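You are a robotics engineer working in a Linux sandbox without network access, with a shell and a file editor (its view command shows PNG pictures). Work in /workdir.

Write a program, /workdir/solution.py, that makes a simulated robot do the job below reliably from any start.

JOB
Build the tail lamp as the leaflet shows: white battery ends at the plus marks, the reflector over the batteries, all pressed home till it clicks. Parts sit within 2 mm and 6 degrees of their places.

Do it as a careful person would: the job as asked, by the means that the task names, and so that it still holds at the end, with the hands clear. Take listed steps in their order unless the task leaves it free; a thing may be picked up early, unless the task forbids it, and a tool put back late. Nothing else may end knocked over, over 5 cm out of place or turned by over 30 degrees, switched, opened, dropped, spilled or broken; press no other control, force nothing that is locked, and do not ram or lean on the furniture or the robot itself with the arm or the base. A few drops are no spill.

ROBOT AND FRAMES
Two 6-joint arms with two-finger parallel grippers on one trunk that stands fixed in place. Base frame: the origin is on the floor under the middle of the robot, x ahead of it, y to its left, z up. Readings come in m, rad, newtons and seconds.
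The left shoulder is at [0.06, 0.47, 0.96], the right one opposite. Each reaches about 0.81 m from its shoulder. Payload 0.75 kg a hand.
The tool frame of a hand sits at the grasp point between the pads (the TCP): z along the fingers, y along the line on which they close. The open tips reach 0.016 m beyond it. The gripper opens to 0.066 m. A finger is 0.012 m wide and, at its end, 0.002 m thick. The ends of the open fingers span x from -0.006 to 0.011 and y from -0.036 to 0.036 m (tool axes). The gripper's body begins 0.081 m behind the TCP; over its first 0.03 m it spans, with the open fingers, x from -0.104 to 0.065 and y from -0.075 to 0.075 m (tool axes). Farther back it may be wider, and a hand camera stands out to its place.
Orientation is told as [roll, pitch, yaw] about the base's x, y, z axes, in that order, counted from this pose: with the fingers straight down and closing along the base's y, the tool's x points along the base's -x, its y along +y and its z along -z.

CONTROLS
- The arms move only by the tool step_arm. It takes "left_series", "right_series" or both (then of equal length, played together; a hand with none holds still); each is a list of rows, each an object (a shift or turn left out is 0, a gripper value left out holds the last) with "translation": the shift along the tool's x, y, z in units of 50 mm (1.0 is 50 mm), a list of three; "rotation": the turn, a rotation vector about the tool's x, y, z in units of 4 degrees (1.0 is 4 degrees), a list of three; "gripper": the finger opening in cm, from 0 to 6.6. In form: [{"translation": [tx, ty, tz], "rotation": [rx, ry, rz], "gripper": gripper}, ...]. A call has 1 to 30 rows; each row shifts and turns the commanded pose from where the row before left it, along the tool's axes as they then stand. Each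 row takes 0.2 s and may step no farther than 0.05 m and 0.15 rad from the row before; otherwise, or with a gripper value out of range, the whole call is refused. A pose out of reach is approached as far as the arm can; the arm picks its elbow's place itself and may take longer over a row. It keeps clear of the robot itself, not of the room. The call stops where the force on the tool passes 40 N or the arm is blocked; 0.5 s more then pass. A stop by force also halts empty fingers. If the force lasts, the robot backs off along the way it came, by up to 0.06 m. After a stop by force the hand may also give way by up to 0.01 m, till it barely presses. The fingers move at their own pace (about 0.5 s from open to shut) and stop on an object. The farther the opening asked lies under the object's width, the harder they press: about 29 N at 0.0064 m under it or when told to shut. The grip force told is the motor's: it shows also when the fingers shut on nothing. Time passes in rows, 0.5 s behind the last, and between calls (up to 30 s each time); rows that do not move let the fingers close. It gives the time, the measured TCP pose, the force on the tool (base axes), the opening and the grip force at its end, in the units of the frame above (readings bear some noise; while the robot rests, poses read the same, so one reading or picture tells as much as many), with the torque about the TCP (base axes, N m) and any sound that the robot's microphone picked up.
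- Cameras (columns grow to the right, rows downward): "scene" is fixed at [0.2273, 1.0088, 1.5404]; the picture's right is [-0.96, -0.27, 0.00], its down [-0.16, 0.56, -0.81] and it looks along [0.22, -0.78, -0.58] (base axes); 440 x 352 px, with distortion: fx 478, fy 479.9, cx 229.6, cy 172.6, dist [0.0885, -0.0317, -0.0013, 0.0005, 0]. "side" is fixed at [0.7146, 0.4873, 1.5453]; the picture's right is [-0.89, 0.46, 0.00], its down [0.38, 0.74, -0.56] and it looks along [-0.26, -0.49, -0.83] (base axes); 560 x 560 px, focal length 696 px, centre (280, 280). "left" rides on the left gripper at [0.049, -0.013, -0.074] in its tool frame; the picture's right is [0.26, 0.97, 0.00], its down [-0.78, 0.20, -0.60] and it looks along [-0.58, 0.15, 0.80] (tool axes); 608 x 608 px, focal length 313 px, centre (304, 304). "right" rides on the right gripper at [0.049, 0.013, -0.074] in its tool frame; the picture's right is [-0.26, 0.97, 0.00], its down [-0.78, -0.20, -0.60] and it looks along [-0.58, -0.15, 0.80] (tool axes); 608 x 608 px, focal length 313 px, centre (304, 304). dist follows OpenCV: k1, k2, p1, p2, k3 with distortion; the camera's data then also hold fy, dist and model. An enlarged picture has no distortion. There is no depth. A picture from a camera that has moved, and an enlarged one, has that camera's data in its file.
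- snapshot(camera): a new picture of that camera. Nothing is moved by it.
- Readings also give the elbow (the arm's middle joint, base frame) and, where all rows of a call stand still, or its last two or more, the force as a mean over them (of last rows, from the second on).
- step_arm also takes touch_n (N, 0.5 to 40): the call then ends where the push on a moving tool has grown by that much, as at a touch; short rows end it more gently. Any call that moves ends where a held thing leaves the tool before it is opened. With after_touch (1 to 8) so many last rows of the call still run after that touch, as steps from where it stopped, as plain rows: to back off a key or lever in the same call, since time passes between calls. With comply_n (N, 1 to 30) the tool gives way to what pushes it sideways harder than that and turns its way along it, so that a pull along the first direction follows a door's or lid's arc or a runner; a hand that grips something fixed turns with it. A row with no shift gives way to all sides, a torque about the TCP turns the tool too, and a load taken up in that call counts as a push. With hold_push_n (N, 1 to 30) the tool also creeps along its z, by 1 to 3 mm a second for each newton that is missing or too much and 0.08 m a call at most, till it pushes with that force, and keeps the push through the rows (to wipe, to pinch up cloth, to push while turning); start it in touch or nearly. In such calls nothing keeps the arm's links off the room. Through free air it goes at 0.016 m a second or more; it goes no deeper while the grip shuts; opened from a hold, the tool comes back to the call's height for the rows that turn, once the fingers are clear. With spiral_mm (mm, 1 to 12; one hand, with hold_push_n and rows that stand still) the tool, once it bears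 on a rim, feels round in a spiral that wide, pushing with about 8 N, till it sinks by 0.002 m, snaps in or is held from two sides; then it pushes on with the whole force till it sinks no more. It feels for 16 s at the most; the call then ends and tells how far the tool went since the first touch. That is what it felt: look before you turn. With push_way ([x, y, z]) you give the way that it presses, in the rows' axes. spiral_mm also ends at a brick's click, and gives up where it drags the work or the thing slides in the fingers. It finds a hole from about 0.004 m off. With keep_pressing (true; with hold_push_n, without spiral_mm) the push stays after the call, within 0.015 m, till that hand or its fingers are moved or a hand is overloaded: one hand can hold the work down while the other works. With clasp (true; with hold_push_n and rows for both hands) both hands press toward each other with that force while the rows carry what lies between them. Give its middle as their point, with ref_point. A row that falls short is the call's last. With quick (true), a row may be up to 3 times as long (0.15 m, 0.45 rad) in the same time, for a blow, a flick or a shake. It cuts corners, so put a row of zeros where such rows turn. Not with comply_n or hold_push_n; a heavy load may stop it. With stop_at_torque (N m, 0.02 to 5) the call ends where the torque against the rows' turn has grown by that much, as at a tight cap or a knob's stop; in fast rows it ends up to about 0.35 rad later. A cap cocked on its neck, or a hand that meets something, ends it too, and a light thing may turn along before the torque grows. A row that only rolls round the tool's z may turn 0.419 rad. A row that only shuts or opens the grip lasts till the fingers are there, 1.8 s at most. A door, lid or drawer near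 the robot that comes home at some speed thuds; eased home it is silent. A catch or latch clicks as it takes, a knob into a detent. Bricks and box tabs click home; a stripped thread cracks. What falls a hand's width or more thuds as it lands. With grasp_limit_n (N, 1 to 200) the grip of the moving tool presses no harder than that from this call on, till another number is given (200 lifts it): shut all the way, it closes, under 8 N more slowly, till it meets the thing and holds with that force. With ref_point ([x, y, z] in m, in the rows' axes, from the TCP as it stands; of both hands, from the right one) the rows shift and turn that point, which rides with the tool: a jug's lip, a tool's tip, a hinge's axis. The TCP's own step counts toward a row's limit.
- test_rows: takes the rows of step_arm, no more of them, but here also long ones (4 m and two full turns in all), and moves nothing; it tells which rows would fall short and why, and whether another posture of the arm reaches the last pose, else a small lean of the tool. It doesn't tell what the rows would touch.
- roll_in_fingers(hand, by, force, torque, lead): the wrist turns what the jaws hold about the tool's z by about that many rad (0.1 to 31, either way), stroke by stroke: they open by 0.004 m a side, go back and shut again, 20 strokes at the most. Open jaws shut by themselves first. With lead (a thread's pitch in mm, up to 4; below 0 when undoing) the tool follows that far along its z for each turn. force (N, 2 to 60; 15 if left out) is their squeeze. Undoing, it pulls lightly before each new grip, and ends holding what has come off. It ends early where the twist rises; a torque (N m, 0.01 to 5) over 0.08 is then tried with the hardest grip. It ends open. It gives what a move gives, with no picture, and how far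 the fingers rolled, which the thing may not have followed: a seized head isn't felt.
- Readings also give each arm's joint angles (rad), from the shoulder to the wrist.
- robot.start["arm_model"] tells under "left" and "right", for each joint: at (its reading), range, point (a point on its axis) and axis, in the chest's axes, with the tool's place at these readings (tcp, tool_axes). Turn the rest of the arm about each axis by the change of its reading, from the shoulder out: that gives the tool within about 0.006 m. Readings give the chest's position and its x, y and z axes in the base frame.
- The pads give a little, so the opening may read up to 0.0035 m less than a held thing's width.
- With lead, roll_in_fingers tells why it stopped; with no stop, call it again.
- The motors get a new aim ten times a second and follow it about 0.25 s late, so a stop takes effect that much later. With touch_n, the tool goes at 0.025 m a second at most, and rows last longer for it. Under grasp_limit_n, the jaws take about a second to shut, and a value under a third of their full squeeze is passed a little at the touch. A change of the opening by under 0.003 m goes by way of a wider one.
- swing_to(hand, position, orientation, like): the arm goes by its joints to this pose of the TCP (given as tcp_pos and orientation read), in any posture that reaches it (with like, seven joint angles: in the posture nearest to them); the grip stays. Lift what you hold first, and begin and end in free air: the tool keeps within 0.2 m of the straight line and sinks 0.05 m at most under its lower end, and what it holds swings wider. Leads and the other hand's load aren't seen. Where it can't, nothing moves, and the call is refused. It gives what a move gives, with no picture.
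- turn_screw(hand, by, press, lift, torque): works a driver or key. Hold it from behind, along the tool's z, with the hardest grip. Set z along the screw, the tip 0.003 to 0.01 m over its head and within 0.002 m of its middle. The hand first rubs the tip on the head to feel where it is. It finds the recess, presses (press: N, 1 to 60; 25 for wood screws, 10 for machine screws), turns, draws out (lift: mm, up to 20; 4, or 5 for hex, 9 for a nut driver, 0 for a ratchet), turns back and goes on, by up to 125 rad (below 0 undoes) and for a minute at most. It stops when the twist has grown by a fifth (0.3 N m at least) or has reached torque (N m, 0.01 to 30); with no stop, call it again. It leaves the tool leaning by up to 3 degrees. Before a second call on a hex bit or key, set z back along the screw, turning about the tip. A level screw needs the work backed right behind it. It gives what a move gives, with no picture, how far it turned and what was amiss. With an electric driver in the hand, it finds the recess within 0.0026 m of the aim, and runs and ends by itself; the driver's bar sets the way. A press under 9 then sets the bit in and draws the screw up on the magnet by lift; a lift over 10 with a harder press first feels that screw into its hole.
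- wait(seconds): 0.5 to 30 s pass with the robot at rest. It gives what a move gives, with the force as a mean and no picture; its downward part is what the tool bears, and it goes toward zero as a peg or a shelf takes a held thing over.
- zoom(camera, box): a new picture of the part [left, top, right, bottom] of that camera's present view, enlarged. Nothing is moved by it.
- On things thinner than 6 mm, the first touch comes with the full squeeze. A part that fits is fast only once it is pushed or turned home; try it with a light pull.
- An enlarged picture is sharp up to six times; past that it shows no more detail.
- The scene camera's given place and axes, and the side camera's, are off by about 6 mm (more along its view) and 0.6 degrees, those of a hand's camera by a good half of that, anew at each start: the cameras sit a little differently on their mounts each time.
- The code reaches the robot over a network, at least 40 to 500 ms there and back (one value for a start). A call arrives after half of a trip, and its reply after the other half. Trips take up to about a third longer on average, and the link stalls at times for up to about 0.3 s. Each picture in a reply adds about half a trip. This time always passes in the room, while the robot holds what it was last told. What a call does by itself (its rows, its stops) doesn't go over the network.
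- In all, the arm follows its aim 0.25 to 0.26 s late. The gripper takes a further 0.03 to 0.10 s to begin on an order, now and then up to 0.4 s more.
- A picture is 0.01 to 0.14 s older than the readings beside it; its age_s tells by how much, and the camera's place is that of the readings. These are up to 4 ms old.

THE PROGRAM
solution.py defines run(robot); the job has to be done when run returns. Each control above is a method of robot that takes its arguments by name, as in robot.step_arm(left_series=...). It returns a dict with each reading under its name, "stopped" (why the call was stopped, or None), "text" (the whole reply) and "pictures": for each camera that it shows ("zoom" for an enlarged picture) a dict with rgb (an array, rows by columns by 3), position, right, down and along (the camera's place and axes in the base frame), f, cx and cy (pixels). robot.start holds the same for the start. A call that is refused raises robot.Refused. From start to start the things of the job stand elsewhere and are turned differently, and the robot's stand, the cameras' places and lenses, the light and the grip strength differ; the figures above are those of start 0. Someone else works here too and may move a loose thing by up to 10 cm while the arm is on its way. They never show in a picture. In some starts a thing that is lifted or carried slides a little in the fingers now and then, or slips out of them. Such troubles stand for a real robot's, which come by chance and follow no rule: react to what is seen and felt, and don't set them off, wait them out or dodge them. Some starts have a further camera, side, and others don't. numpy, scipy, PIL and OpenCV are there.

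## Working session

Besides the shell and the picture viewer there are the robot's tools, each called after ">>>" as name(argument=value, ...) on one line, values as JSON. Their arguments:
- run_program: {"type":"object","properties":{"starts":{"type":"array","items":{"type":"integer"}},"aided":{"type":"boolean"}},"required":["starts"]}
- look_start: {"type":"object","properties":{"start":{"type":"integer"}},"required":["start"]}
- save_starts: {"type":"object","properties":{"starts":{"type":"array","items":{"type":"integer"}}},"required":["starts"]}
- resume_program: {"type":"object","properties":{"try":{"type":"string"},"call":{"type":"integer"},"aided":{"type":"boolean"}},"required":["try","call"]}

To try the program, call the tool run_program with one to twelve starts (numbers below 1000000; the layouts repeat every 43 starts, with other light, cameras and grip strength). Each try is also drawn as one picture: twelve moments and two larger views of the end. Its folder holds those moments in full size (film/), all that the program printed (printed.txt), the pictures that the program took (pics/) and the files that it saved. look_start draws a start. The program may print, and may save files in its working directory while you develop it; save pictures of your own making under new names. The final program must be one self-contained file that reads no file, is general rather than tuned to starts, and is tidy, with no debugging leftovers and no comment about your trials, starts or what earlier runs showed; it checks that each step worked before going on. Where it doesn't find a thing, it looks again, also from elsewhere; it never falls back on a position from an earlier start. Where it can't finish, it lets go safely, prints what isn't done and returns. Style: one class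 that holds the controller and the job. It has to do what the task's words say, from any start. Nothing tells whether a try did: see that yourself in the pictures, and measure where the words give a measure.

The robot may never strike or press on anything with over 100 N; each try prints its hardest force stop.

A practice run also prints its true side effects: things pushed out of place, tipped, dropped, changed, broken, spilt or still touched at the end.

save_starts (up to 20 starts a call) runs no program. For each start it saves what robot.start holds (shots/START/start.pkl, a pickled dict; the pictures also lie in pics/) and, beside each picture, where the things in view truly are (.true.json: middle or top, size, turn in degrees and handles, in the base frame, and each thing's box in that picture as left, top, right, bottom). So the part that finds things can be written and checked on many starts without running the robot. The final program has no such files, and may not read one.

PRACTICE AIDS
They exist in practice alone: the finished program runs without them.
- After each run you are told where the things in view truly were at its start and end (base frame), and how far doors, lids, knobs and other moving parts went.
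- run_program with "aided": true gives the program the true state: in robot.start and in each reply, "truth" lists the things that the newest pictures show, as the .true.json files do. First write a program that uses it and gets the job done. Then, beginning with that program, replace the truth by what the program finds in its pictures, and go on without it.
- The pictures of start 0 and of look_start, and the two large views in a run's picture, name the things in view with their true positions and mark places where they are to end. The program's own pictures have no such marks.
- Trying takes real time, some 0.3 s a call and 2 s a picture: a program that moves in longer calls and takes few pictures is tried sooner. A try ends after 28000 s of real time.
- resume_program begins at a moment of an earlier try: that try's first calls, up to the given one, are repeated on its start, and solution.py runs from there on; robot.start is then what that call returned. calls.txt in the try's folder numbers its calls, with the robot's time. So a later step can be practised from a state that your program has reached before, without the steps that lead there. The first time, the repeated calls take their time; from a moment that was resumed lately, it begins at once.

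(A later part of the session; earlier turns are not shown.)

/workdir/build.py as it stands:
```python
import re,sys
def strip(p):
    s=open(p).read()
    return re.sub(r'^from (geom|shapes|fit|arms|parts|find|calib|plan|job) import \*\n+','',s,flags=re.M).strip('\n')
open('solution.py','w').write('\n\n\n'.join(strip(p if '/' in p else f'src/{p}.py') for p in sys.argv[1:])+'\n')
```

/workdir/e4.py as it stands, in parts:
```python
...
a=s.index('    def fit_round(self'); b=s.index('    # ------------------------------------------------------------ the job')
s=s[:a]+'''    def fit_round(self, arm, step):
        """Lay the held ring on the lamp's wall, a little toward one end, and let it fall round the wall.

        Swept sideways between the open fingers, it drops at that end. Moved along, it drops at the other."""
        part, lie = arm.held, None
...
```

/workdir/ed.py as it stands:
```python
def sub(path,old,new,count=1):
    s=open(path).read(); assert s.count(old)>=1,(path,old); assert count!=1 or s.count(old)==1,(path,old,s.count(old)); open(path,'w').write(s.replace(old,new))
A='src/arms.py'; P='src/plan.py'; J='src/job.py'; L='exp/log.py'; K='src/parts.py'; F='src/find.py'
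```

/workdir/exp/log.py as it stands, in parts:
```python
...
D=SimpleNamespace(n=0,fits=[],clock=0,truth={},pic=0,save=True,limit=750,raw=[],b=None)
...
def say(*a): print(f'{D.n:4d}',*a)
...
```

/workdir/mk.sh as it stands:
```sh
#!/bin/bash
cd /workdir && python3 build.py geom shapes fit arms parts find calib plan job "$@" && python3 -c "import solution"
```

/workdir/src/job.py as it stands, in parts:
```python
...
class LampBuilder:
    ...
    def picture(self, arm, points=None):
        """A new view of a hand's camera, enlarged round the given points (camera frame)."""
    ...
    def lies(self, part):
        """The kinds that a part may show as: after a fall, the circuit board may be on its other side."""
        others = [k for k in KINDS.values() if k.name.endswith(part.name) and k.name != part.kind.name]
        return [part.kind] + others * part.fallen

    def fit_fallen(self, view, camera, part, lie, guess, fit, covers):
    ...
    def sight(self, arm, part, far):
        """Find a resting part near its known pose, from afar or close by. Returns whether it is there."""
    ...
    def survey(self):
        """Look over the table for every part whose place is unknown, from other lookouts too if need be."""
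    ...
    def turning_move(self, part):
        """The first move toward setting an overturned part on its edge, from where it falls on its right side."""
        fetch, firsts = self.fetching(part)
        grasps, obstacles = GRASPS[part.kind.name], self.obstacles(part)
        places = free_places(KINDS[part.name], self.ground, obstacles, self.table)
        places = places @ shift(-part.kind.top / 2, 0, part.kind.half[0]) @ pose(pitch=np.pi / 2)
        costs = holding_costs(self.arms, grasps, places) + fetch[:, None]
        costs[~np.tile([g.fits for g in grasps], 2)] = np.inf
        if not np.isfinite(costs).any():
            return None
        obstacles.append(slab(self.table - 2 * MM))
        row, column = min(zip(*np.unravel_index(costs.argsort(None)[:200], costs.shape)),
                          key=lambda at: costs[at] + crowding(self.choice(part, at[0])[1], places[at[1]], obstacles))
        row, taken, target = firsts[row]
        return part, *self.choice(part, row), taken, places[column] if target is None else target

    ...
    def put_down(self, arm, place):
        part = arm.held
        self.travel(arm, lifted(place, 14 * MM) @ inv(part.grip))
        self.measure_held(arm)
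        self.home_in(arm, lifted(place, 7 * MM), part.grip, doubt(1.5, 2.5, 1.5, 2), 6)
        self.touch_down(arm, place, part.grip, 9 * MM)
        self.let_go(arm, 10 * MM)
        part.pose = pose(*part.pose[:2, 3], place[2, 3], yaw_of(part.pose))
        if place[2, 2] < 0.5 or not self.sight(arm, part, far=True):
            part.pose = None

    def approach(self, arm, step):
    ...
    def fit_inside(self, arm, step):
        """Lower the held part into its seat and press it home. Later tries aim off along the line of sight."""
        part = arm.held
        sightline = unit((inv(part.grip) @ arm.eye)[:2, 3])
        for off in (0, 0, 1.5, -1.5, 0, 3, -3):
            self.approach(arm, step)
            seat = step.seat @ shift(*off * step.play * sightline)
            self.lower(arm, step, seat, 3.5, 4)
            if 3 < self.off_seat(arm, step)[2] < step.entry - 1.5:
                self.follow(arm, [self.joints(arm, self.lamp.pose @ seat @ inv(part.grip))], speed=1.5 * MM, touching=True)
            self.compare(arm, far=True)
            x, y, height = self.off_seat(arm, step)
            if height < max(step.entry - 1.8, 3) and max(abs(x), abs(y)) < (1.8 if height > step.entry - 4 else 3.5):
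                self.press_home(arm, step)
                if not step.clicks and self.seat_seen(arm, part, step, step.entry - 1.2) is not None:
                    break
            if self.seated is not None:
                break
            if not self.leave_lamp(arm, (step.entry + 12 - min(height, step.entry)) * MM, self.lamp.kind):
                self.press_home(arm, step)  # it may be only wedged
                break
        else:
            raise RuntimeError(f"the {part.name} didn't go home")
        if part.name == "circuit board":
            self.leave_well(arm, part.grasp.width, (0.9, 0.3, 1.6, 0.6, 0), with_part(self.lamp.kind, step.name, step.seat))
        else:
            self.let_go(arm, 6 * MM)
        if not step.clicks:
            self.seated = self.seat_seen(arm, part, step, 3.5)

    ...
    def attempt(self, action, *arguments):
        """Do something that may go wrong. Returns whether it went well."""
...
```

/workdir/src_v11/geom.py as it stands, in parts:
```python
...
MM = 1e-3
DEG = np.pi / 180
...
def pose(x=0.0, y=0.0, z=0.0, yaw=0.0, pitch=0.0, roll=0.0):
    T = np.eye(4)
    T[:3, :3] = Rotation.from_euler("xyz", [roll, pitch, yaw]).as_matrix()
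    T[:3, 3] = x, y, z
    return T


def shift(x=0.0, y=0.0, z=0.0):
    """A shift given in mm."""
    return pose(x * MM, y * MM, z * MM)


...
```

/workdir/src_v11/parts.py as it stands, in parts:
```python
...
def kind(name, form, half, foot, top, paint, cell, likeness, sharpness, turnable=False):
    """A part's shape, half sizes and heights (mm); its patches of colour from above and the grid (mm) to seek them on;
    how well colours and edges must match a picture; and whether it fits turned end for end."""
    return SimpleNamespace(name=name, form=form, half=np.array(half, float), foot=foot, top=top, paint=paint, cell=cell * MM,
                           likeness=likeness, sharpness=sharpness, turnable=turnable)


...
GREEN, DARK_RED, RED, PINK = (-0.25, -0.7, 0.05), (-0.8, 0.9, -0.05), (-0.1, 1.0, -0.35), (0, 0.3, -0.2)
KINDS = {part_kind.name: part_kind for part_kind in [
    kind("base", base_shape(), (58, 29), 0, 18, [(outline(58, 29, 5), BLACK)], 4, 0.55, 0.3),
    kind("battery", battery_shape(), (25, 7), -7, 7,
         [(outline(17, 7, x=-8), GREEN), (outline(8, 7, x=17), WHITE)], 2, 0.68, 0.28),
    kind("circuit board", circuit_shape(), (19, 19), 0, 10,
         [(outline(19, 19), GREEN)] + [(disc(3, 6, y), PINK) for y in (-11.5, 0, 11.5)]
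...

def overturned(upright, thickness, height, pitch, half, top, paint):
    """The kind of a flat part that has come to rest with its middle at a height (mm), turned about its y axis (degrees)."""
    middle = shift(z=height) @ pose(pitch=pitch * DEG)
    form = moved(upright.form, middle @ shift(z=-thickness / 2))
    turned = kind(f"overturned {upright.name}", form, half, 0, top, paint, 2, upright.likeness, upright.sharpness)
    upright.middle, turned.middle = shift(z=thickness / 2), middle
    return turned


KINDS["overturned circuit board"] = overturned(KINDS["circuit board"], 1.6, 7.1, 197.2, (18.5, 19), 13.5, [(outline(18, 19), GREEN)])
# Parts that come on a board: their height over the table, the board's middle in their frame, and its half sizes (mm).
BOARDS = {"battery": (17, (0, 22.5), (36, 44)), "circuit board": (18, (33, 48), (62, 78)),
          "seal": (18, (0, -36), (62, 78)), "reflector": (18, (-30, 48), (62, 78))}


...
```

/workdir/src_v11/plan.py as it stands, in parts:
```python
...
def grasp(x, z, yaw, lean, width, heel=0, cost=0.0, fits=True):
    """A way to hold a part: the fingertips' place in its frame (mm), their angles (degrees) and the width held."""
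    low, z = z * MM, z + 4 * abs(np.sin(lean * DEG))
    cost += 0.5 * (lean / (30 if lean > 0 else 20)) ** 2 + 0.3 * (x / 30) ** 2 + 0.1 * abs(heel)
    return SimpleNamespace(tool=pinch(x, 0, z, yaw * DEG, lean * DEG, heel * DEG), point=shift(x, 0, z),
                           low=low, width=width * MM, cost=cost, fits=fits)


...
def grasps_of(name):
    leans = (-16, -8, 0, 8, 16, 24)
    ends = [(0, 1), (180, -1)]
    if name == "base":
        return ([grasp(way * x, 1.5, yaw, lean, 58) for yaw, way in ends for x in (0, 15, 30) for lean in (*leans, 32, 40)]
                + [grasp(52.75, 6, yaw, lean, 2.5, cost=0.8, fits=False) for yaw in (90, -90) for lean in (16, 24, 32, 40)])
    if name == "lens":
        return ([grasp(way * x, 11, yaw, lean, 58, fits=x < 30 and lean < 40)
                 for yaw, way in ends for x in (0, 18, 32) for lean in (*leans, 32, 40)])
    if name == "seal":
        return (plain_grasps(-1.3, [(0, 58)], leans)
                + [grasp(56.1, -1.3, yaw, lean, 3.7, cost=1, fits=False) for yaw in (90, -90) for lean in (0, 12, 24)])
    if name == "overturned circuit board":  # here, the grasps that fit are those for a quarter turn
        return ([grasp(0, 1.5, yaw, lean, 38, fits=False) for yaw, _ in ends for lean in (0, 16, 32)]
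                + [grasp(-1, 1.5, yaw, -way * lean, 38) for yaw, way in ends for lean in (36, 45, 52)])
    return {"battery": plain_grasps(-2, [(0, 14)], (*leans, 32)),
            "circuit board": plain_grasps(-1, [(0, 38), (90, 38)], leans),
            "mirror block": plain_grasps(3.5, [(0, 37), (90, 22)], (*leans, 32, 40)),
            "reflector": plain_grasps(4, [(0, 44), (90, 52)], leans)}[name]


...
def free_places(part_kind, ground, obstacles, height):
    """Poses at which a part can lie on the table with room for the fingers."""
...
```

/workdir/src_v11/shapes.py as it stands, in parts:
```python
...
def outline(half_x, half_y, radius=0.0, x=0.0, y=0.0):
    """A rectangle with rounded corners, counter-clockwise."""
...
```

View /workdir/v/a.png

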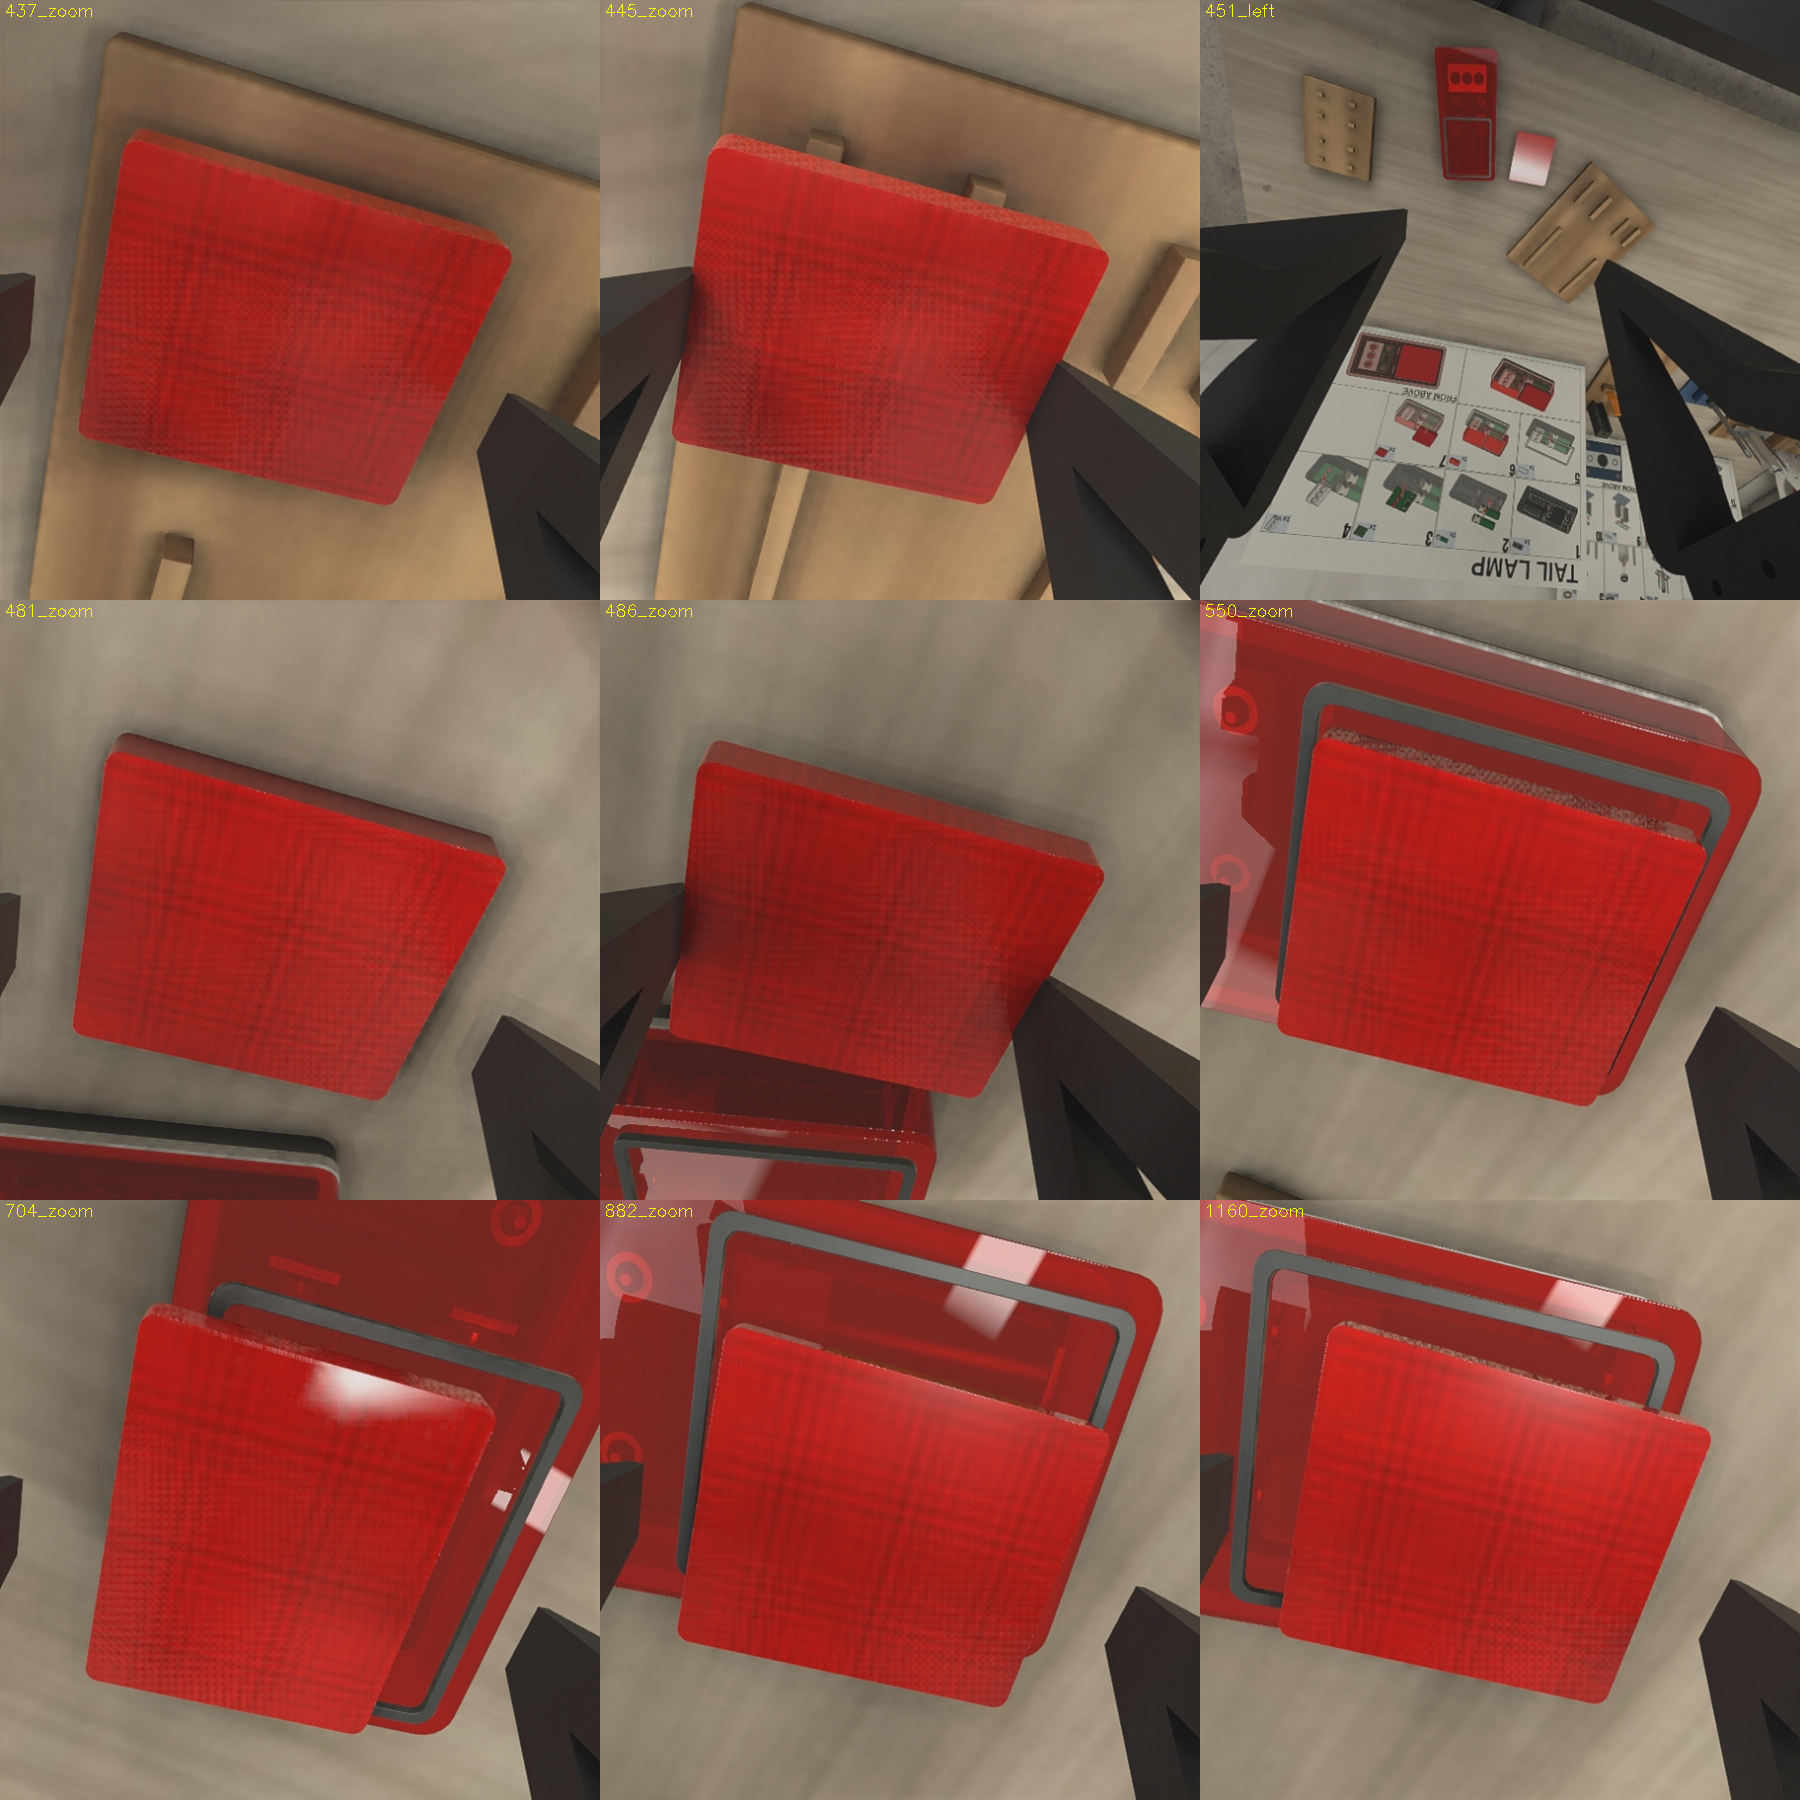

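```bash
cd /workdir; cat > t25.py <<'E'
import cv2,numpy as np
R='runs/037_start34/pics/'
def face(n,pts):
    im=cv2.resize(cv2.imread(R+n+'_zoom.png'),(600,600))
    H=cv2.getPerspectiveTransform(np.float32(pts),np.float32([[0,0],[520,0],[520,440],[0,440]]))
    w=cv2.warpPerspective(im,H,(520,440))[...,2].astype(np.float32)
    w=np.log(w+1); return (cv2.GaussianBlur(w,(0,0),2.5)-cv2.GaussianBlur(w,(0,0),14))
A=face('437',[(125,137),(515,250),(395,510),(77,435)])
A2=face('445',[(110,145),(512,253),(392,508),(70,440)])
B=face('481',[(108,150),(508,265),(382,503),(71,432)])
C=face('550',[(118,138),(510,250),(395,510),(76,432)])
def cmp(a,b): return round(float(cv2.matchTemplate(a[30:-30,30:-30],np.ascontiguousarray(b[40:-40,40:-40]),cv2.TM_CCOEFF_NORMED).max()),2)
for name,X in (('445 (before)',A2),('481 (after)',B),('550 (after)',C)):
    print(name,{k:cmp(A,v) for k,v in dict(same=X,rot180=X[::-1,::-1],flipx=X[:,::-1],flipy=X[::-1]).items()})
print('481 vs 550',cmp(B,C))
cv2.imwrite('v/a.png',np.clip(np.hstack([A,A2,B,C])*1500+128,0,255))
E
python3 t25.py
```

```text
445 (before) {'same': 0.91, 'rot180': 0.42, 'flipx': 0.63, 'flipy': 0.52}
481 (after) {'same': 0.56, 'rot180': 0.7, 'flipx': 0.44, 'flipy': 0.75}
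550 (after) {'same': 0.58, 'rot180': 0.7, 'flipx': 0.42, 'flipy': 0.76}
481 vs 550 0.93[ WARN:0@0.135] global loadsave.cpp:1063 imwrite_ Unsupported depth image for selected encoder is fallbacked to CV_8U.
```

View /workdir/v/a.png

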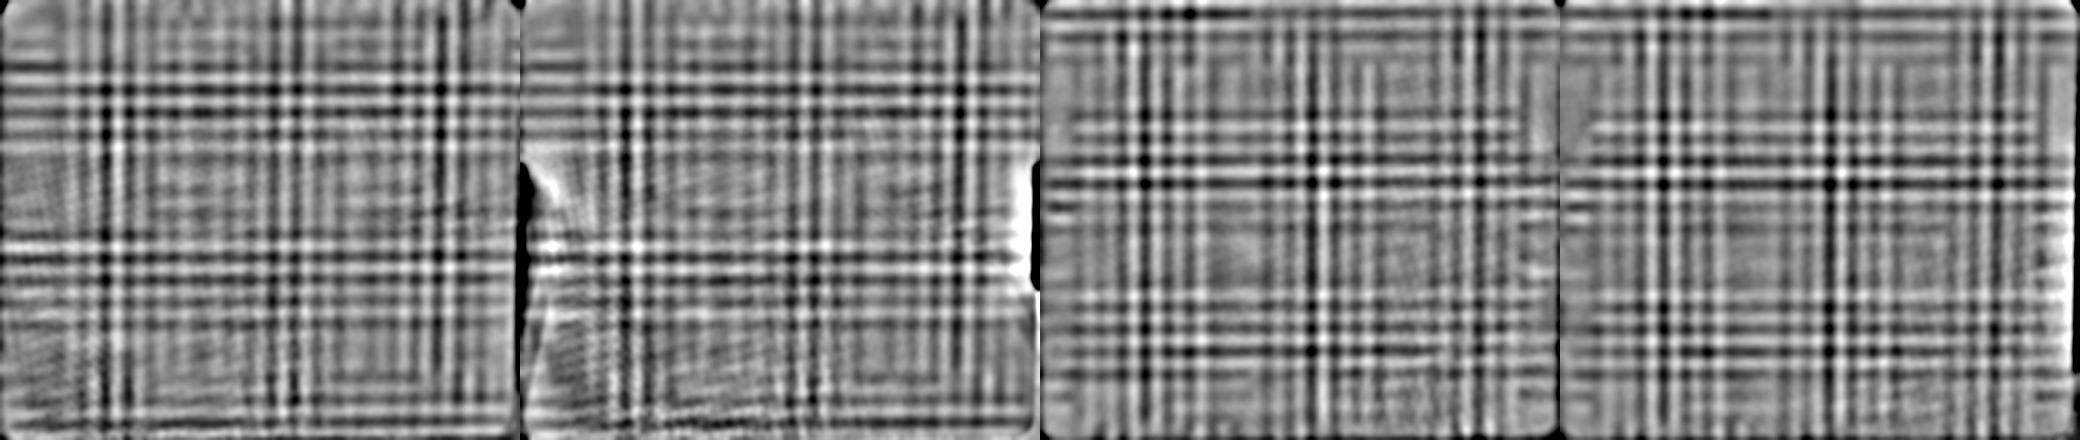

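```bash
cd /workdir; cat >> t25.py <<'E'
def prof(a,ax): return np.median(a[40:-40,40:-40],axis=ax)
def best(p,q): return round(max(np.corrcoef(p[6:-6],np.roll(q,s)[6:-6])[0,1] for s in range(-5,6)),2)
for ax,name in ((0,'along its length'),(1,'across')):
    print(name,'same',best(prof(A,ax),prof(B,ax)),'reversed',best(prof(A,ax),prof(B,ax)[::-1]))
E
python3 t25.py 2>/dev/null | tail -2; for p in battery "circuit board" "mirror block" seal lens reflector base; do echo "$p: $(grep -l "the $p is not in the fingers" runs/02[6-9]*/log.txt runs/03[0-5]*/log.txt runs/037*/printed.txt | cut -d/ -f2 | tr '\n' ' ')"; done; ls -d runs/02[6-9]* runs/03[0-57]* | wc -l; cat exp/flip.py
```

```text
along its length same 0.88 reversed 0.66
across same 0.37 reversed 0.95
battery: 027_start20 030_start60 031_start2 031_start46 034_start4 034_start6 034_start8 037_start41 
circuit board: 026_start17 031_start43 032_start2 034_start100 034_start4 034_start6 034_start8 034_start99 
mirror block: 
seal: 027_start20 028_start17 030_start61 035_start115 
lens: 027_start22 028_start24 028_start30 034_start6 035_start117 037_start34 
reflector: 026_start19 030_start65 034_start4 034_start8 037_start34 037_start37 037_start39 
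base: 026_start17 027_start22 028_start17 031_start48 032_start1 032_start4 032_start6 032_start7 032_start8 032_start91 033_start86 034_start100 034_start99 
123
FLIP={0.4001:90,0.3376:118,0.4121:90,0.3467:118}
_build=LampBuilder.build; _turning=LampBuilder.turning_move; _put=LampBuilder.put_down
def _pose_for(self,part):
    fetch,firsts=self.fetching(part); grasps,obstacles=GRASPS[part.kind.name],self.obstacles(part)
    places=free_places(KINDS[part.name],self.ground,obstacles,self.table)
    places=places@shift(0,0,part.kind.half[0]+14)@pose(pitch=(106 if part.name[0]=='c' else D.flip)*DEG)
    costs=holding_costs(self.arms,grasps,places)+fetch[:,None]
    costs[~np.tile([g.fits for g in grasps],2)]=np.inf
    obstacles.append(slab(self.table))
    row,column=min(zip(*np.unravel_index(costs.argsort(None)[:400],costs.shape)),key=lambda at:costs[at]+crowding(self.choice(part,at[0])[1],places[at[1]],obstacles))
    say('HARNESS cost',costs[row,column],crowding(self.choice(part,row)[1],places[column],obstacles))
    if not np.isfinite(costs[row,column]): part.kind=KINDS[part.name]; return self.next_move()
    row,taken,target=firsts[row]
    return part,*self.choice(part,row),taken,places[column] if target is None else target
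LampBuilder.turning_move=lambda self,part:_pose_for(self,part) if part.kind.name.startswith('up') else _turning(self,part)
def _put_down(self,arm,place):
    part=arm.held
    if not(part.kind.name.startswith('up') and place[2,2]<0.5): return _put(self,arm,place)
    self.travel(arm,place@inv(part.grip)); self.let_go(arm,14*MM)
    say('HARNESS dropped',part.name,P(place)); part.kind=KINDS[part.name]; part.pose=None; part.spot=None; part.fallen=True
LampBuilder.put_down=_put_down
def _harness(self):
    D.flip=FLIP.get(round(self.robot.start['left_tcp_pos'][0],4))
    if not D.flip: return _build(self)
    self.survey()
    self.steps[:4]=self.steps[2:4]+self.steps[:2]; self.parts[1:5]=self.parts[3:5]+self.parts[1:3]
    try:
        for z,w in ((-1,38),(3.5,37)):
            part=self.parts[1]; name='upright '+part.name
            part.kind=SimpleNamespace(**{**vars(part.kind),'name':name})
            GRASPS[name]=[grasp(0,z,yaw,lean,w,fits=False) for yaw in (0,180) for lean in (0,16,32)]+[grasp(0,z,yaw,-way*lean,w) for yaw,way in ((0,1),(180,-1)) for lean in (40,46,52)]
            self.do_step()
    except LookupError as t: print('Giving up',t)
    for arm in self.arms: self.attempt(self.park,arm)
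LampBuilder.build=_harness
```

```bash
cd /workdir; python3 - <<'E'
from ed import *
sub(K,'''def overturned(upright, thickness, height, pitch, half, top, paint):
    """The kind of a flat part that has come to rest with its middle at a height (mm), turned about its y axis (degrees)."""
''','''def overturned(upright, thickness, height, pitch, half, top, paint, on_edge):
    """The kind of a flat part that has come to rest with its middle at a height (mm), turned about its y axis (degrees).
    From the pose on edge, it falls on its right side."""
''')
sub(K,'''    turned = kind(f"overturned {upright.name}", form, half, 0, top, paint, 2, upright.likeness, upright.sharpness)
    upright.middle, turned.middle = shift(z=thickness / 2), middle
''','''    turned = kind(f"overturned {upright.name}", form, half, 0, top, paint, upright.cell / MM, upright.likeness,
                  upright.sharpness, upright.turnable)
    upright.middle, turned.middle, turned.on_edge = shift(z=thickness / 2), middle, on_edge
''')
sub(K,'''KINDS["overturned circuit board"] = overturned(KINDS["circuit board"], 1.6, 7.1, 197.2, (18.5, 19), 13.5, [(outline(18, 19), GREEN)])
''','''KINDS["overturned circuit board"] = overturned(KINDS["circuit board"], 1.6, 7.1, 197.2, (18.5, 19), 13.5,
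                                               [(outline(18, 19), GREEN)], shift(-6.75, 0, 18.5) @ pose(pitch=90 * DEG))
KINDS["overturned reflector"] = overturned(KINDS["reflector"], 7, 3.5, 180, (26, 22), 7,
                                           [(outline(26, 22), RED)], shift(-22) @ pose(pitch=105 * DEG) @ shift(-26, 0, -7))
''')
sub(P,'''    if name == "overturned circuit board":  # here, the grasps that fit are those for a quarter turn
        return ([grasp(0, 1.5, yaw, lean, 38, fits=False) for yaw, _ in ends for lean in (0, 16, 32)]
                + [grasp(-1, 1.5, yaw, -way * lean, 38) for yaw, way in ends for lean in (36, 45, 52)])
''','''    if name.startswith("overturned"):  # here, the grasps that fit are those for setting it on edge
        z, width = (2.5, 44) if name.endswith("reflector") else (1.5, 38)
        return ([grasp(0, z, yaw, lean, width, fits=False) for yaw, _ in ends for lean in (0, 16, 32)]
                + [grasp(-1, z, yaw, -way * lean, width) for yaw, way in ends for lean in (36, 45, 52)])
''')
sub(J,'''        return [part.kind] + others * part.fallen
''','''        return [part.kind] + others * (part.fallen and part.name == "circuit board")
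''')
sub(J,'''        places = free_places(KINDS[part.name], self.ground, obstacles, self.table)
        places = places @ shift(-part.kind.top / 2, 0, part.kind.half[0]) @ pose(pitch=np.pi / 2)
''','''        places = free_places(KINDS[part.name], self.ground, obstacles, self.table) @ part.kind.on_edge
''')
sub(J,'''        if place[2, 2] < 0.5 or not self.sight(arm, part, far=True):
            part.pose = None
''','''        if place[2, 2] < 0.5:
            part.pose, part.kind = None, KINDS[part.name]
        elif not self.sight(arm, part, far=True):
            part.pose = None
''')
sub(J,'''        else:
            raise RuntimeError(f"the {part.name} didn't go home")
''','''        else:
            if part.name == "reflector" and part.fallen:  # its two faces look alike
                part.kind = KINDS["overturned reflector"]
            raise RuntimeError(f"the {part.name} didn't go home")
''')
open('exp/turn.py','w').write('''
_build=LampBuilder.build
def _harness(self):
    if not self.robot.start.get('truth'): return _build(self)
    D.limit=190
    self.survey()
    self.steps.insert(0,self.steps.pop()); self.parts.insert(1,self.parts.pop())
    part=self.parts[1]; self.boards={k:v for k,v in self.boards.items()}
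    try:
        for turn in range(2):
            part.kind,part.fallen=KINDS['overturned reflector'],True
            for _ in range(4):
                if part.kind.name=='reflector': break
                if not self.attempt(self.advance):
                    for arm in self.arms: self.attempt(self.free_hand,arm)
            say('HARNESS turned',part.kind.name)
            for arm in self.arms:
                if not arm.parked: self.picture(arm)
            if not turn: self.survey()
    except LookupError as t: print('Giving up',t)
    for arm in self.arms: self.attempt(self.park,arm)
LampBuilder.build=_harness
''')
E
./mk.sh exp/log.py exp/turn.py; cat t7.py | head -40
```

```text
from sv import *
from job import *
from lay import things
import time
def world(n,rng=None):
    s=pickle.load(open(f'shots/{n}/start.pkl','rb')); b=LampBuilder(SimpleNamespace(start=s))
    th=[t for t in things(n) if t['name'] in NAMES]
    for p in b.parts:
        t=next(t for t in th if NAMES[t['name']]==p.name); th.remove(t)
        p.pose=pose(*t['centre'][:2],.757 if p.name=='battery' else t['foot_top_z'][0],t['yaw']*DEG); p.spot=SimpleNamespace(height=p.pose[2,3]-.74); b.map_round(p)
    near,left=b.ground[:,0].min(),b.ground[:,1].max(); b.ground=np.vstack([b.ground,[near,left+.14],[near+.178,left+.14]])
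    return b
if __name__=='__main__':
  for n in map(int,sys.argv[1:]):
    try: b=world(n)
    except StopIteration: print(n,'incomplete'); continue
    t0=time.time(); out=[]
    for k in range(20):
        if not b.steps: break
        move=b.next_move(); far=b.parts[1] if move else max(b.parts[:2],key=b.remoteness)
        pull=b.best_pull(far) if not move or b.remoteness(far)>2 else None
        if pull:
            out.append(f"PULL {far.name[:4]}:{pull[0].name[0]}{np.degrees(np.arcsin(-pull[1].tool[2,0])):.0f}({inverse(pull[0].chain,far.pose@pull[1].tool)[2]:.2f}){(pull[2]-far.pose)[:2,3]*1000}"); far.pose=pull[2]; continue
        if not move: out.append('NO WAY'); break
        part,arm,g,taken,target=move
        lean=np.degrees(np.arcsin(-g.tool[2,0])); q1=inverse(arm.chain,taken@g.tool)[2]
        dest=target if target is not None else b.lamp.pose@b.steps[0].seat; q2=inverse(arm.chain,dest@g.tool)[2]
        out.append(f"{part.name[:4]}:{arm.name[0]}{lean:.0f}({q1:.2f},{q2:.2f})"+(f">[{dest[0,3]:.2f},{dest[1,3]:.2f},{yaw_of(dest)/DEG:.0f}]" if target is not None else '')+('!' if not g.fits else ''))
        if target is None: b.steps.pop(0); b.parts.remove(part)
        else: part.pose=target
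    print(n,f'{(time.time()-t0)/k:.1f}s',' '.join(out),flush=True)
```

>>> run_program(starts=[34,37,39,19], aided=true)

```text
start 34: the program ran to its end; ended at 312 s after 161 calls; force stops 0; side effects: none; picture: runs/038_start34/film.png
truly, at the start (base frame, m): lamp base middle [0.307, 0.125, 0.749], turned -162.0 degrees; mirror block middle [0.265, -0.026, 0.745], turned 132.0 degrees; white seal middle [0.421, 0.3, 0.759], turned -113.0 degrees; green battery middle [0.325, 0.005, 0.757], turned -90.0 degrees; green battery middle [0.371, 0.005, 0.757], turned 90.0 degrees; circuit board middle [0.356, 0.364, 0.763], turned -113.0 degrees; red lens middle [0.477, 0.049, 0.753], turned 64.0 degrees; red reflector middle [0.331, 0.305, 0.761], turned -113.0 degrees; ribbed board middle [0.348, 0.005, 0.748], turned -90.0 degrees; ribbed board middle [0.387, 0.314, 0.749], turned -113.0 degrees; dome nut middle [0.526, 0.483, 0.756], turned -90.0 degrees; leaflet middle [0.704, 0.218, 0.873], turned -88.0 degrees
truly, at the end (base frame, m): lamp base middle [0.307, 0.125, 0.749], turned -162.0 degrees; mirror block middle [0.265, -0.026, 0.745], turned 132.0 degrees; white seal middle [0.421, 0.3, 0.759], turned -113.0 degrees; green battery middle [0.325, 0.005, 0.757], turned -90.0 degrees; green battery middle [0.371, 0.005, 0.757], turned 90.0 degrees; circuit board middle [0.356, 0.364, 0.763], turned -113.0 degrees; red lens middle [0.48, 0.048, 0.753], turned 64.0 degrees; red reflector middle [0.331, 0.305, 0.761], turned -113.0 degrees; ribbed board middle [0.387, 0.314, 0.749], turned -113.0 degrees; dome nut middle [0.526, 0.483, 0.756], turned -90.0 degrees; dome nut middle [0.526, 0.547, 0.756], turned -90.0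 degrees; pedal end plate middle [0.576, 0.515, 0.759], turned -90.0 degrees; dust cap middle [0.498, 0.67, 0.75], turned -90.0 degrees; amber reflector middle [0.63, 0.483, 0.78], turned 0.0 degrees; peg board middle [0.608, 0.515, 0.752], turned -90.0 degrees; amber reflector middle [0.63, 0.547, 0.78], turned 0.0 degrees
 troubles 6

start 37: the program ran to its end; ended at 265 s after 128 calls; force stops 1, the hardest at 40 N; side effects: none; picture: runs/038_start37/film.png
truly, at the start (base frame, m): lamp base middle [0.596, 0.178, 0.749], turned 96.0 degrees; mirror block middle [0.552, -0.002, 0.745], turned -109.0 degrees; white seal middle [0.442, 0.115, 0.759], turned -128.0 degrees; green battery middle [0.31, -0.112, 0.757], turned -74.0 degrees; green battery middle [0.353, -0.1, 0.757], turned 106.0 degrees; circuit board middle [0.397, 0.193, 0.763], turned -128.0 degrees; red lens middle [0.503, -0.106, 0.753], turned 103.0 degrees; red reflector middle [0.357, 0.143, 0.761], turned -128.0 degrees; ribbed board middle [0.413, 0.137, 0.749], turned -128.0 degrees; ribbed board middle [0.331, -0.106, 0.748], turned -74.0 degrees; dome nut middle [0.576, 0.383, 0.756], turned -90.0 degrees; dome nut middle [0.576, 0.447, 0.756], turned -90.0 degrees; pedal end plate middle [0.626, 0.415, 0.759], turned -90.0 degrees; amber reflector middle [0.68, 0.383, 0.78], turned 0.0 degrees
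truly, at the end (base frame, m): lamp base middle [0.596, 0.178, 0.749], turned 96.0 degrees; mirror block middle [0.552, -0.002, 0.745], turned -109.0 degrees; white seal middle [0.449, 0.108, 0.759], turned -130.0 degrees; green battery middle [0.31, -0.112, 0.757], turned -74.0 degrees; green battery middle [0.353, -0.1, 0.757], turned 106.0 degrees; circuit board middle [0.414, 0.193, 0.763], turned -126.0 degrees; red lens middle [0.503, -0.106, 0.753], turned 103.0 degrees; red reflector middle [0.309, 0.293, 0.743], turned 0.0 degrees; ribbed board middle [0.331, -0.106, 0.748], turned -74.0 degrees; dome nut middle [0.576, 0.383, 0.756], turned -90.0 degrees; dome nut middle [0.576, 0.447, 0.756], turned -90.0 degrees; ribbed board middle [0.422, 0.131, 0.749], turned -130.0 degrees; dust cap middle [0.548, 0.57, 0.75], turned -90.0 degrees; pedal end plate middle [0.626, 0.415, 0.759], turned -90.0 degrees
 troubles 0

start 39: the program ran to its end; ended at 360 s after 184 calls; force stops 2, the hardest at 49 N; side effects: none; picture: runs/038_start39/film.png
truly, at the start (base frame, m): lamp base middle [0.288, 0.008, 0.749], turned 73.0 degrees; mirror block middle [0.507, 0.162, 0.745], turned 102.0 degrees; white seal middle [0.413, 0.184, 0.759], turned -83.0 degrees; green battery middle [0.274, -0.109, 0.757], turned -93.0 degrees; green battery middle [0.32, -0.112, 0.757], turned 87.0 degrees; circuit board middle [0.326, 0.208, 0.763], turned -83.0 degrees; red lens middle [0.442, -0.036, 0.753], turned 144.0 degrees; red reflector middle [0.334, 0.144, 0.761], turned -83.0 degrees; ribbed board middle [0.378, 0.18, 0.749], turned -83.0 degrees; dome nut middle [0.526, 0.383, 0.756], turned -90.0 degrees; ribbed board middle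 [0.297, -0.11, 0.748], turned -93.0 degrees; amber reflector middle [0.63, 0.383, 0.78], turned 0.0 degrees; pedal end plate middle [0.576, 0.415, 0.759], turned -90.0 degrees; dome nut middle [0.526, 0.447, 0.756], turned -90.0 degrees; peg board middle [0.608, 0.415, 0.752], turned -90.0 degrees; amber reflector middle [0.63, 0.447, 0.78], turned 0.0 degrees
truly, at the end (base frame, m): lamp base middle [0.288, 0.008, 0.749], turned 73.0 degrees; mirror block middle [0.507, 0.162, 0.745], turned 102.0 degrees; white seal middle [0.427, 0.175, 0.759], turned -83.0 degrees; green battery middle [0.274, -0.109, 0.757], turned -93.0 degrees; green battery middle [0.32, -0.112, 0.757], turned 87.0 degrees; circuit board middle [0.338, 0.199, 0.763], turned -83.0 degrees; red lens middle [0.442, -0.036, 0.753], turned 144.0 degrees; red reflector middle [0.323, 0.284, 0.743], turned 1.0 degrees; dome nut middle [0.526, 0.383, 0.756], turned -90.0 degrees; ribbed board middle [0.39, 0.17, 0.749], turned -83.0 degrees; dome nut middle [0.526, 0.447, 0.756], turned -90.0 degrees; ribbed board middle [0.297, -0.11, 0.748], turned -93.0 degrees; dust cap middle [0.498, 0.57, 0.75], turned -90.0 degrees; pedal end plate middle [0.576, 0.415, 0.759], turned -90.0 degrees; peg board middle [0.608, 0.415, 0.752], turned -90.0 degrees; amber reflector middle [0.63, 0.383, 0.78], turned 0.0 degrees
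 troubles 3

start 19: the program ran to its end; ended at 192 s after 126 calls; force stops 1, the hardest at 40 N; side effects: none; picture: runs/038_start19/film.png
truly, at the start (base frame, m): lamp base middle [0.529, -0.056, 0.749], turned 0.0 degrees; mirror block middle [0.519, 0.064, 0.745], turned 7.0 degrees; white seal middle [0.426, 0.108, 0.759], turned -83.0 degrees; green battery middle [0.374, -0.08, 0.757], turned -110.0 degrees; green battery middle [0.417, -0.095, 0.757], turned 70.0 degrees; circuit board middle [0.338, 0.131, 0.763], turned -83.0 degrees; red lens middle [0.517, -0.177, 0.753], turned 113.0 degrees; red reflector middle [0.346, 0.067, 0.761], turned -83.0 degrees; ribbed board middle [0.395, -0.087, 0.748], turned -110.0 degrees; ribbed board middle [0.39, 0.103, 0.749], turned -83.0 degrees
truly, at the end (base frame, m): lamp base middle [0.529, -0.056, 0.749], turned 0.0 degrees; mirror block middle [0.519, 0.064, 0.745], turned 7.0 degrees; white seal middle [0.426, 0.108, 0.759], turned -83.0 degrees; green battery middle [0.383, -0.065, 0.757], turned -111.0 degrees; green battery middle [0.425, -0.082, 0.757], turned 69.0 degrees; circuit board middle [0.338, 0.131, 0.763], turned -83.0 degrees; red lens middle [0.517, -0.177, 0.753], turned 113.0 degrees; red reflector middle [0.337, -0.216, 0.743], turned 0.0 degrees; dust cap middle [0.548, 0.47, 0.75], turned -90.0 degrees; dome nut middle [0.576, 0.347, 0.756], turned -90.0 degrees; ribbed board middle [0.39, 0.103, 0.749], turned -83.0 degrees; dome nut middle [0.576, 0.283, 0.756], turned -90.0 degrees; ribbed board middle [0.404, -0.074, 0.748], turned -111.0 degrees; pedal end plate middle [0.626, 0.315, 0.759], turned -90.0 degrees
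 troubles 0
```

```bash
cd /workdir; ls; md5sum final_v11.py solution.py; wc -l final_v11.py; cat mk.sh; ls runs | tail -20
```

```text
Tall.pkl
Tb.pkl
Tb2.pkl
an1.py
an2.py
bias.py
build.py
dev.py
e1.py
e2.py
e3.py
e4.py
e5.py
e6.py
e7.py
e8.py
ed.py
exp
final_v11.py
fing.pkl
kerr.py
kin.py
lay.py
lst.py
m_base.py
m_base2.py
m_fing.py
m_fing2.py
m_fing3.py
m_fing4.py
m_parts.py
mk.sh
mont.py
pics
pm.py
reach.py
rect.py
runs
sc.py
sc2.py
sc3.py
sc4.py
shots
sm.py
snd.py
solution.py
src
src_v1
src_v10
src_v11
src_v2
src_v3
src_v4
src_v5
src_v6
src_v7
src_v8
src_v9
start0
sv.py
t1.py
t10.py
t11.py
t12.py
t13.py
t14.py
t15.py
t16.py
t17.py
t18.py
t19.py
t2.py
t20.py
t21.py
t22.py
t23.py
t24.py
t25.py
t3.py
t4.py
t5.py
t6.py
t7.py
t8.py
t9.py
tab.pkl
v
8af274b48f23c105579436d523d7a6f2  final_v11.py
2b8db96c5c538a71add992fba9fb18f0  solution.py
1993 final_v11.py
#!/bin/bash
cd /workdir && python3 build.py geom shapes fit arms parts find calib plan job "$@" && python3 -c "import solution"
035_start114
035_start115
035_start116
035_start117
036_start116
037_start32
037_start33
037_start34
037_start35
037_start36
037_start37
037_start38
037_start39
037_start40
037_start41
037_start42
038_start19
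038_start34
038_start37
038_start39
```

```bash
cd /workdir; mkdir -p src_v12_turnover && cp src/* src_v12_turnover/ 2>/dev/null; cp src_v11/* src/ 2>/dev/null; cp final_v11.py solution.py; md5sum solution.py; python3 -c "import solution; print('import ok', hasattr(solution,'run'))"; ls runs/037_start32; for d in runs/037_start*; do echo "== $d"; cat $d/printed.txt | tail -15; done
```

```text
8af274b48f23c105579436d523d7a6f2  solution.py
import ok True
calls.txt
film
film.png
pics
printed.txt
solution.py
== runs/037_start32
Trouble: the lamp is not where it was.
The lamp is built.
== runs/037_start33
Trouble: the circuit board is not down in its place.
The lamp is built.
== runs/037_start34
Trouble: the seal can't be made out on the lamp.
Trouble: the lens is not in the fingers.
Trouble: the reflector is not in the fingers.
Trouble: the reflector is not in the fingers.
Trouble: the fingers didn't close on the reflector.
Trouble: the reflector didn't go home.
Trouble: the reflector didn't go home.
Trouble: the reflector is not in the fingers.
Trouble: the reflector didn't go home.
Trouble: the reflector is not in the fingers.
Trouble: the reflector is not down in its place.
Trouble: the fingers didn't close on the reflector.
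Giving up: the reflector could not be fitted.
Not done: reflector.
== runs/037_start35
The lamp is built.
== runs/037_start36
The lamp is built.
== runs/037_start37
Trouble: the lens can't be made out from close by.
Trouble: the lens is not where it was.
Trouble: the reflector is not in the fingers.
The lamp is built.
== runs/037_start38
The lamp is built.
== runs/037_start39
Trouble: the reflector is not in the fingers.
Trouble: the fingers didn't close on the reflector.
The lamp is built.
== runs/037_start40
The lamp is built.
== runs/037_start41
Trouble: the battery is not in the fingers.
The lamp is built.
== runs/037_start42
Trouble: the base is not where it was.
The lamp is built.
```

```bash
cd /workdir; grep -nE "open\(|pickle|truth|imwrite|\.save\(|np\.load|json|TODO|DEBUG|debug" solution.py; echo ---; grep -nE "^class |^def run|^import|^from" solution.py; echo ---; sed -n 1,60p solution.py; find runs/037_start32 -name "*.py" | xargs -r md5sum
```

```text
---
1:from itertools import product
2:from types import SimpleNamespace
4:import cv2
5:import numpy as np
6:from scipy import fft
7:from scipy.spatial import ConvexHull
8:from scipy.spatial.transform import Rotation
892:class LampBuilder:
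1992:def run(robot):
---
from itertools import product
from types import SimpleNamespace

import cv2
import numpy as np
from scipy import fft
from scipy.spatial import ConvexHull
from scipy.spatial.transform import Rotation

MM = 1e-3
DEG = np.pi / 180
UP = np.array([0.0, 0.0, 1.0])


# ---------------------------------------------------------------- poses

def pose(x=0.0, y=0.0, z=0.0, yaw=0.0, pitch=0.0, roll=0.0):
    T = np.eye(4)
    T[:3, :3] = Rotation.from_euler("xyz", [roll, pitch, yaw]).as_matrix()
    T[:3, 3] = x, y, z
    return T


def shift(x=0.0, y=0.0, z=0.0):
    """A shift given in mm."""
    return pose(x * MM, y * MM, z * MM)


def frame(axes, origin):
    T = np.eye(4)
    T[:3, :3] = Rotation.from_matrix(axes).as_matrix()
    T[:3, 3] = origin
    return T


def inv(T):
    S = np.eye(4)
    S[:3, :3] = T[:3, :3].T
    S[:3, 3] = -T[:3, :3].T @ T[:3, 3]
    return S


def carry(T, points):
    return np.asarray(points) @ T[:3, :3].T + T[:3, 3]


def twist(T):
    """The shift and the rotation vector of a pose."""
    return np.r_[T[:3, 3], Rotation.from_matrix(T[:3, :3]).as_rotvec()]


def untwist(v):
    T = np.eye(4)
    T[:3, :3] = Rotation.from_rotvec(v[3:]).as_matrix()
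    T[:3, 3] = v[:3]
    return T


def yaw_of(T):
    return np.arctan2(T[1, 0], T[0, 0])
8af274b48f23c105579436d523d7a6f2  runs/037_start32/solution.py
```

```bash
cd /workdir; ls runs/037_start32/film; ls runs/037_start32/pics | tail -4; python3 - <<'E'
import glob
from PIL import Image, ImageDraw
ims=[]
for s in range(32,43):
    p=sorted(glob.glob(f'runs/037_start{s}/pics/*.png'))[-1]
    im=Image.open(p).convert('RGB').resize((456,456))
    ImageDraw.Draw(im).text((6,6),f"{s} {p.split('/')[-1]}",fill=(255,255,0))
    ims.append(im)
M=Image.new('RGB',(456*4,456*3))
for i,im in enumerate(ims): M.paste(im,(456*(i%4),456*(i//4)))
M.save('v/final_check_037.png')
print(Image.open('runs/037_start32/film.png').size)
E
for s in 32 33 34 35 36 37 38 39 40 41 42; do echo -n "$s clicks: "; grep -ci click runs/037_start$s/calls.txt; done; tail -3 runs/037_start32/calls.txt
```

```text
00_0s.png
01_22s.png
02_64s.png
03_87s.png
04_126s.png
05_162s.png
06_227s.png
07_282s.png
08_389s.png
09_487s.png
10_634s.png
11_701s.png
413_zoom.json
413_zoom.png
415_zoom.json
415_zoom.png
(1280, 1000)
32 clicks: 0
33 clicks: 0
34 clicks: 0
35 clicks: 0
36 clicks: 0
37 clicks: 0
38 clicks: 0
39 clicks: 0
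40 clicks: 0
41 clicks: 0
42 clicks: 0
369 693.0 s step_arm
370 694.4 s step_arm
371 700.8 s step_arm
```

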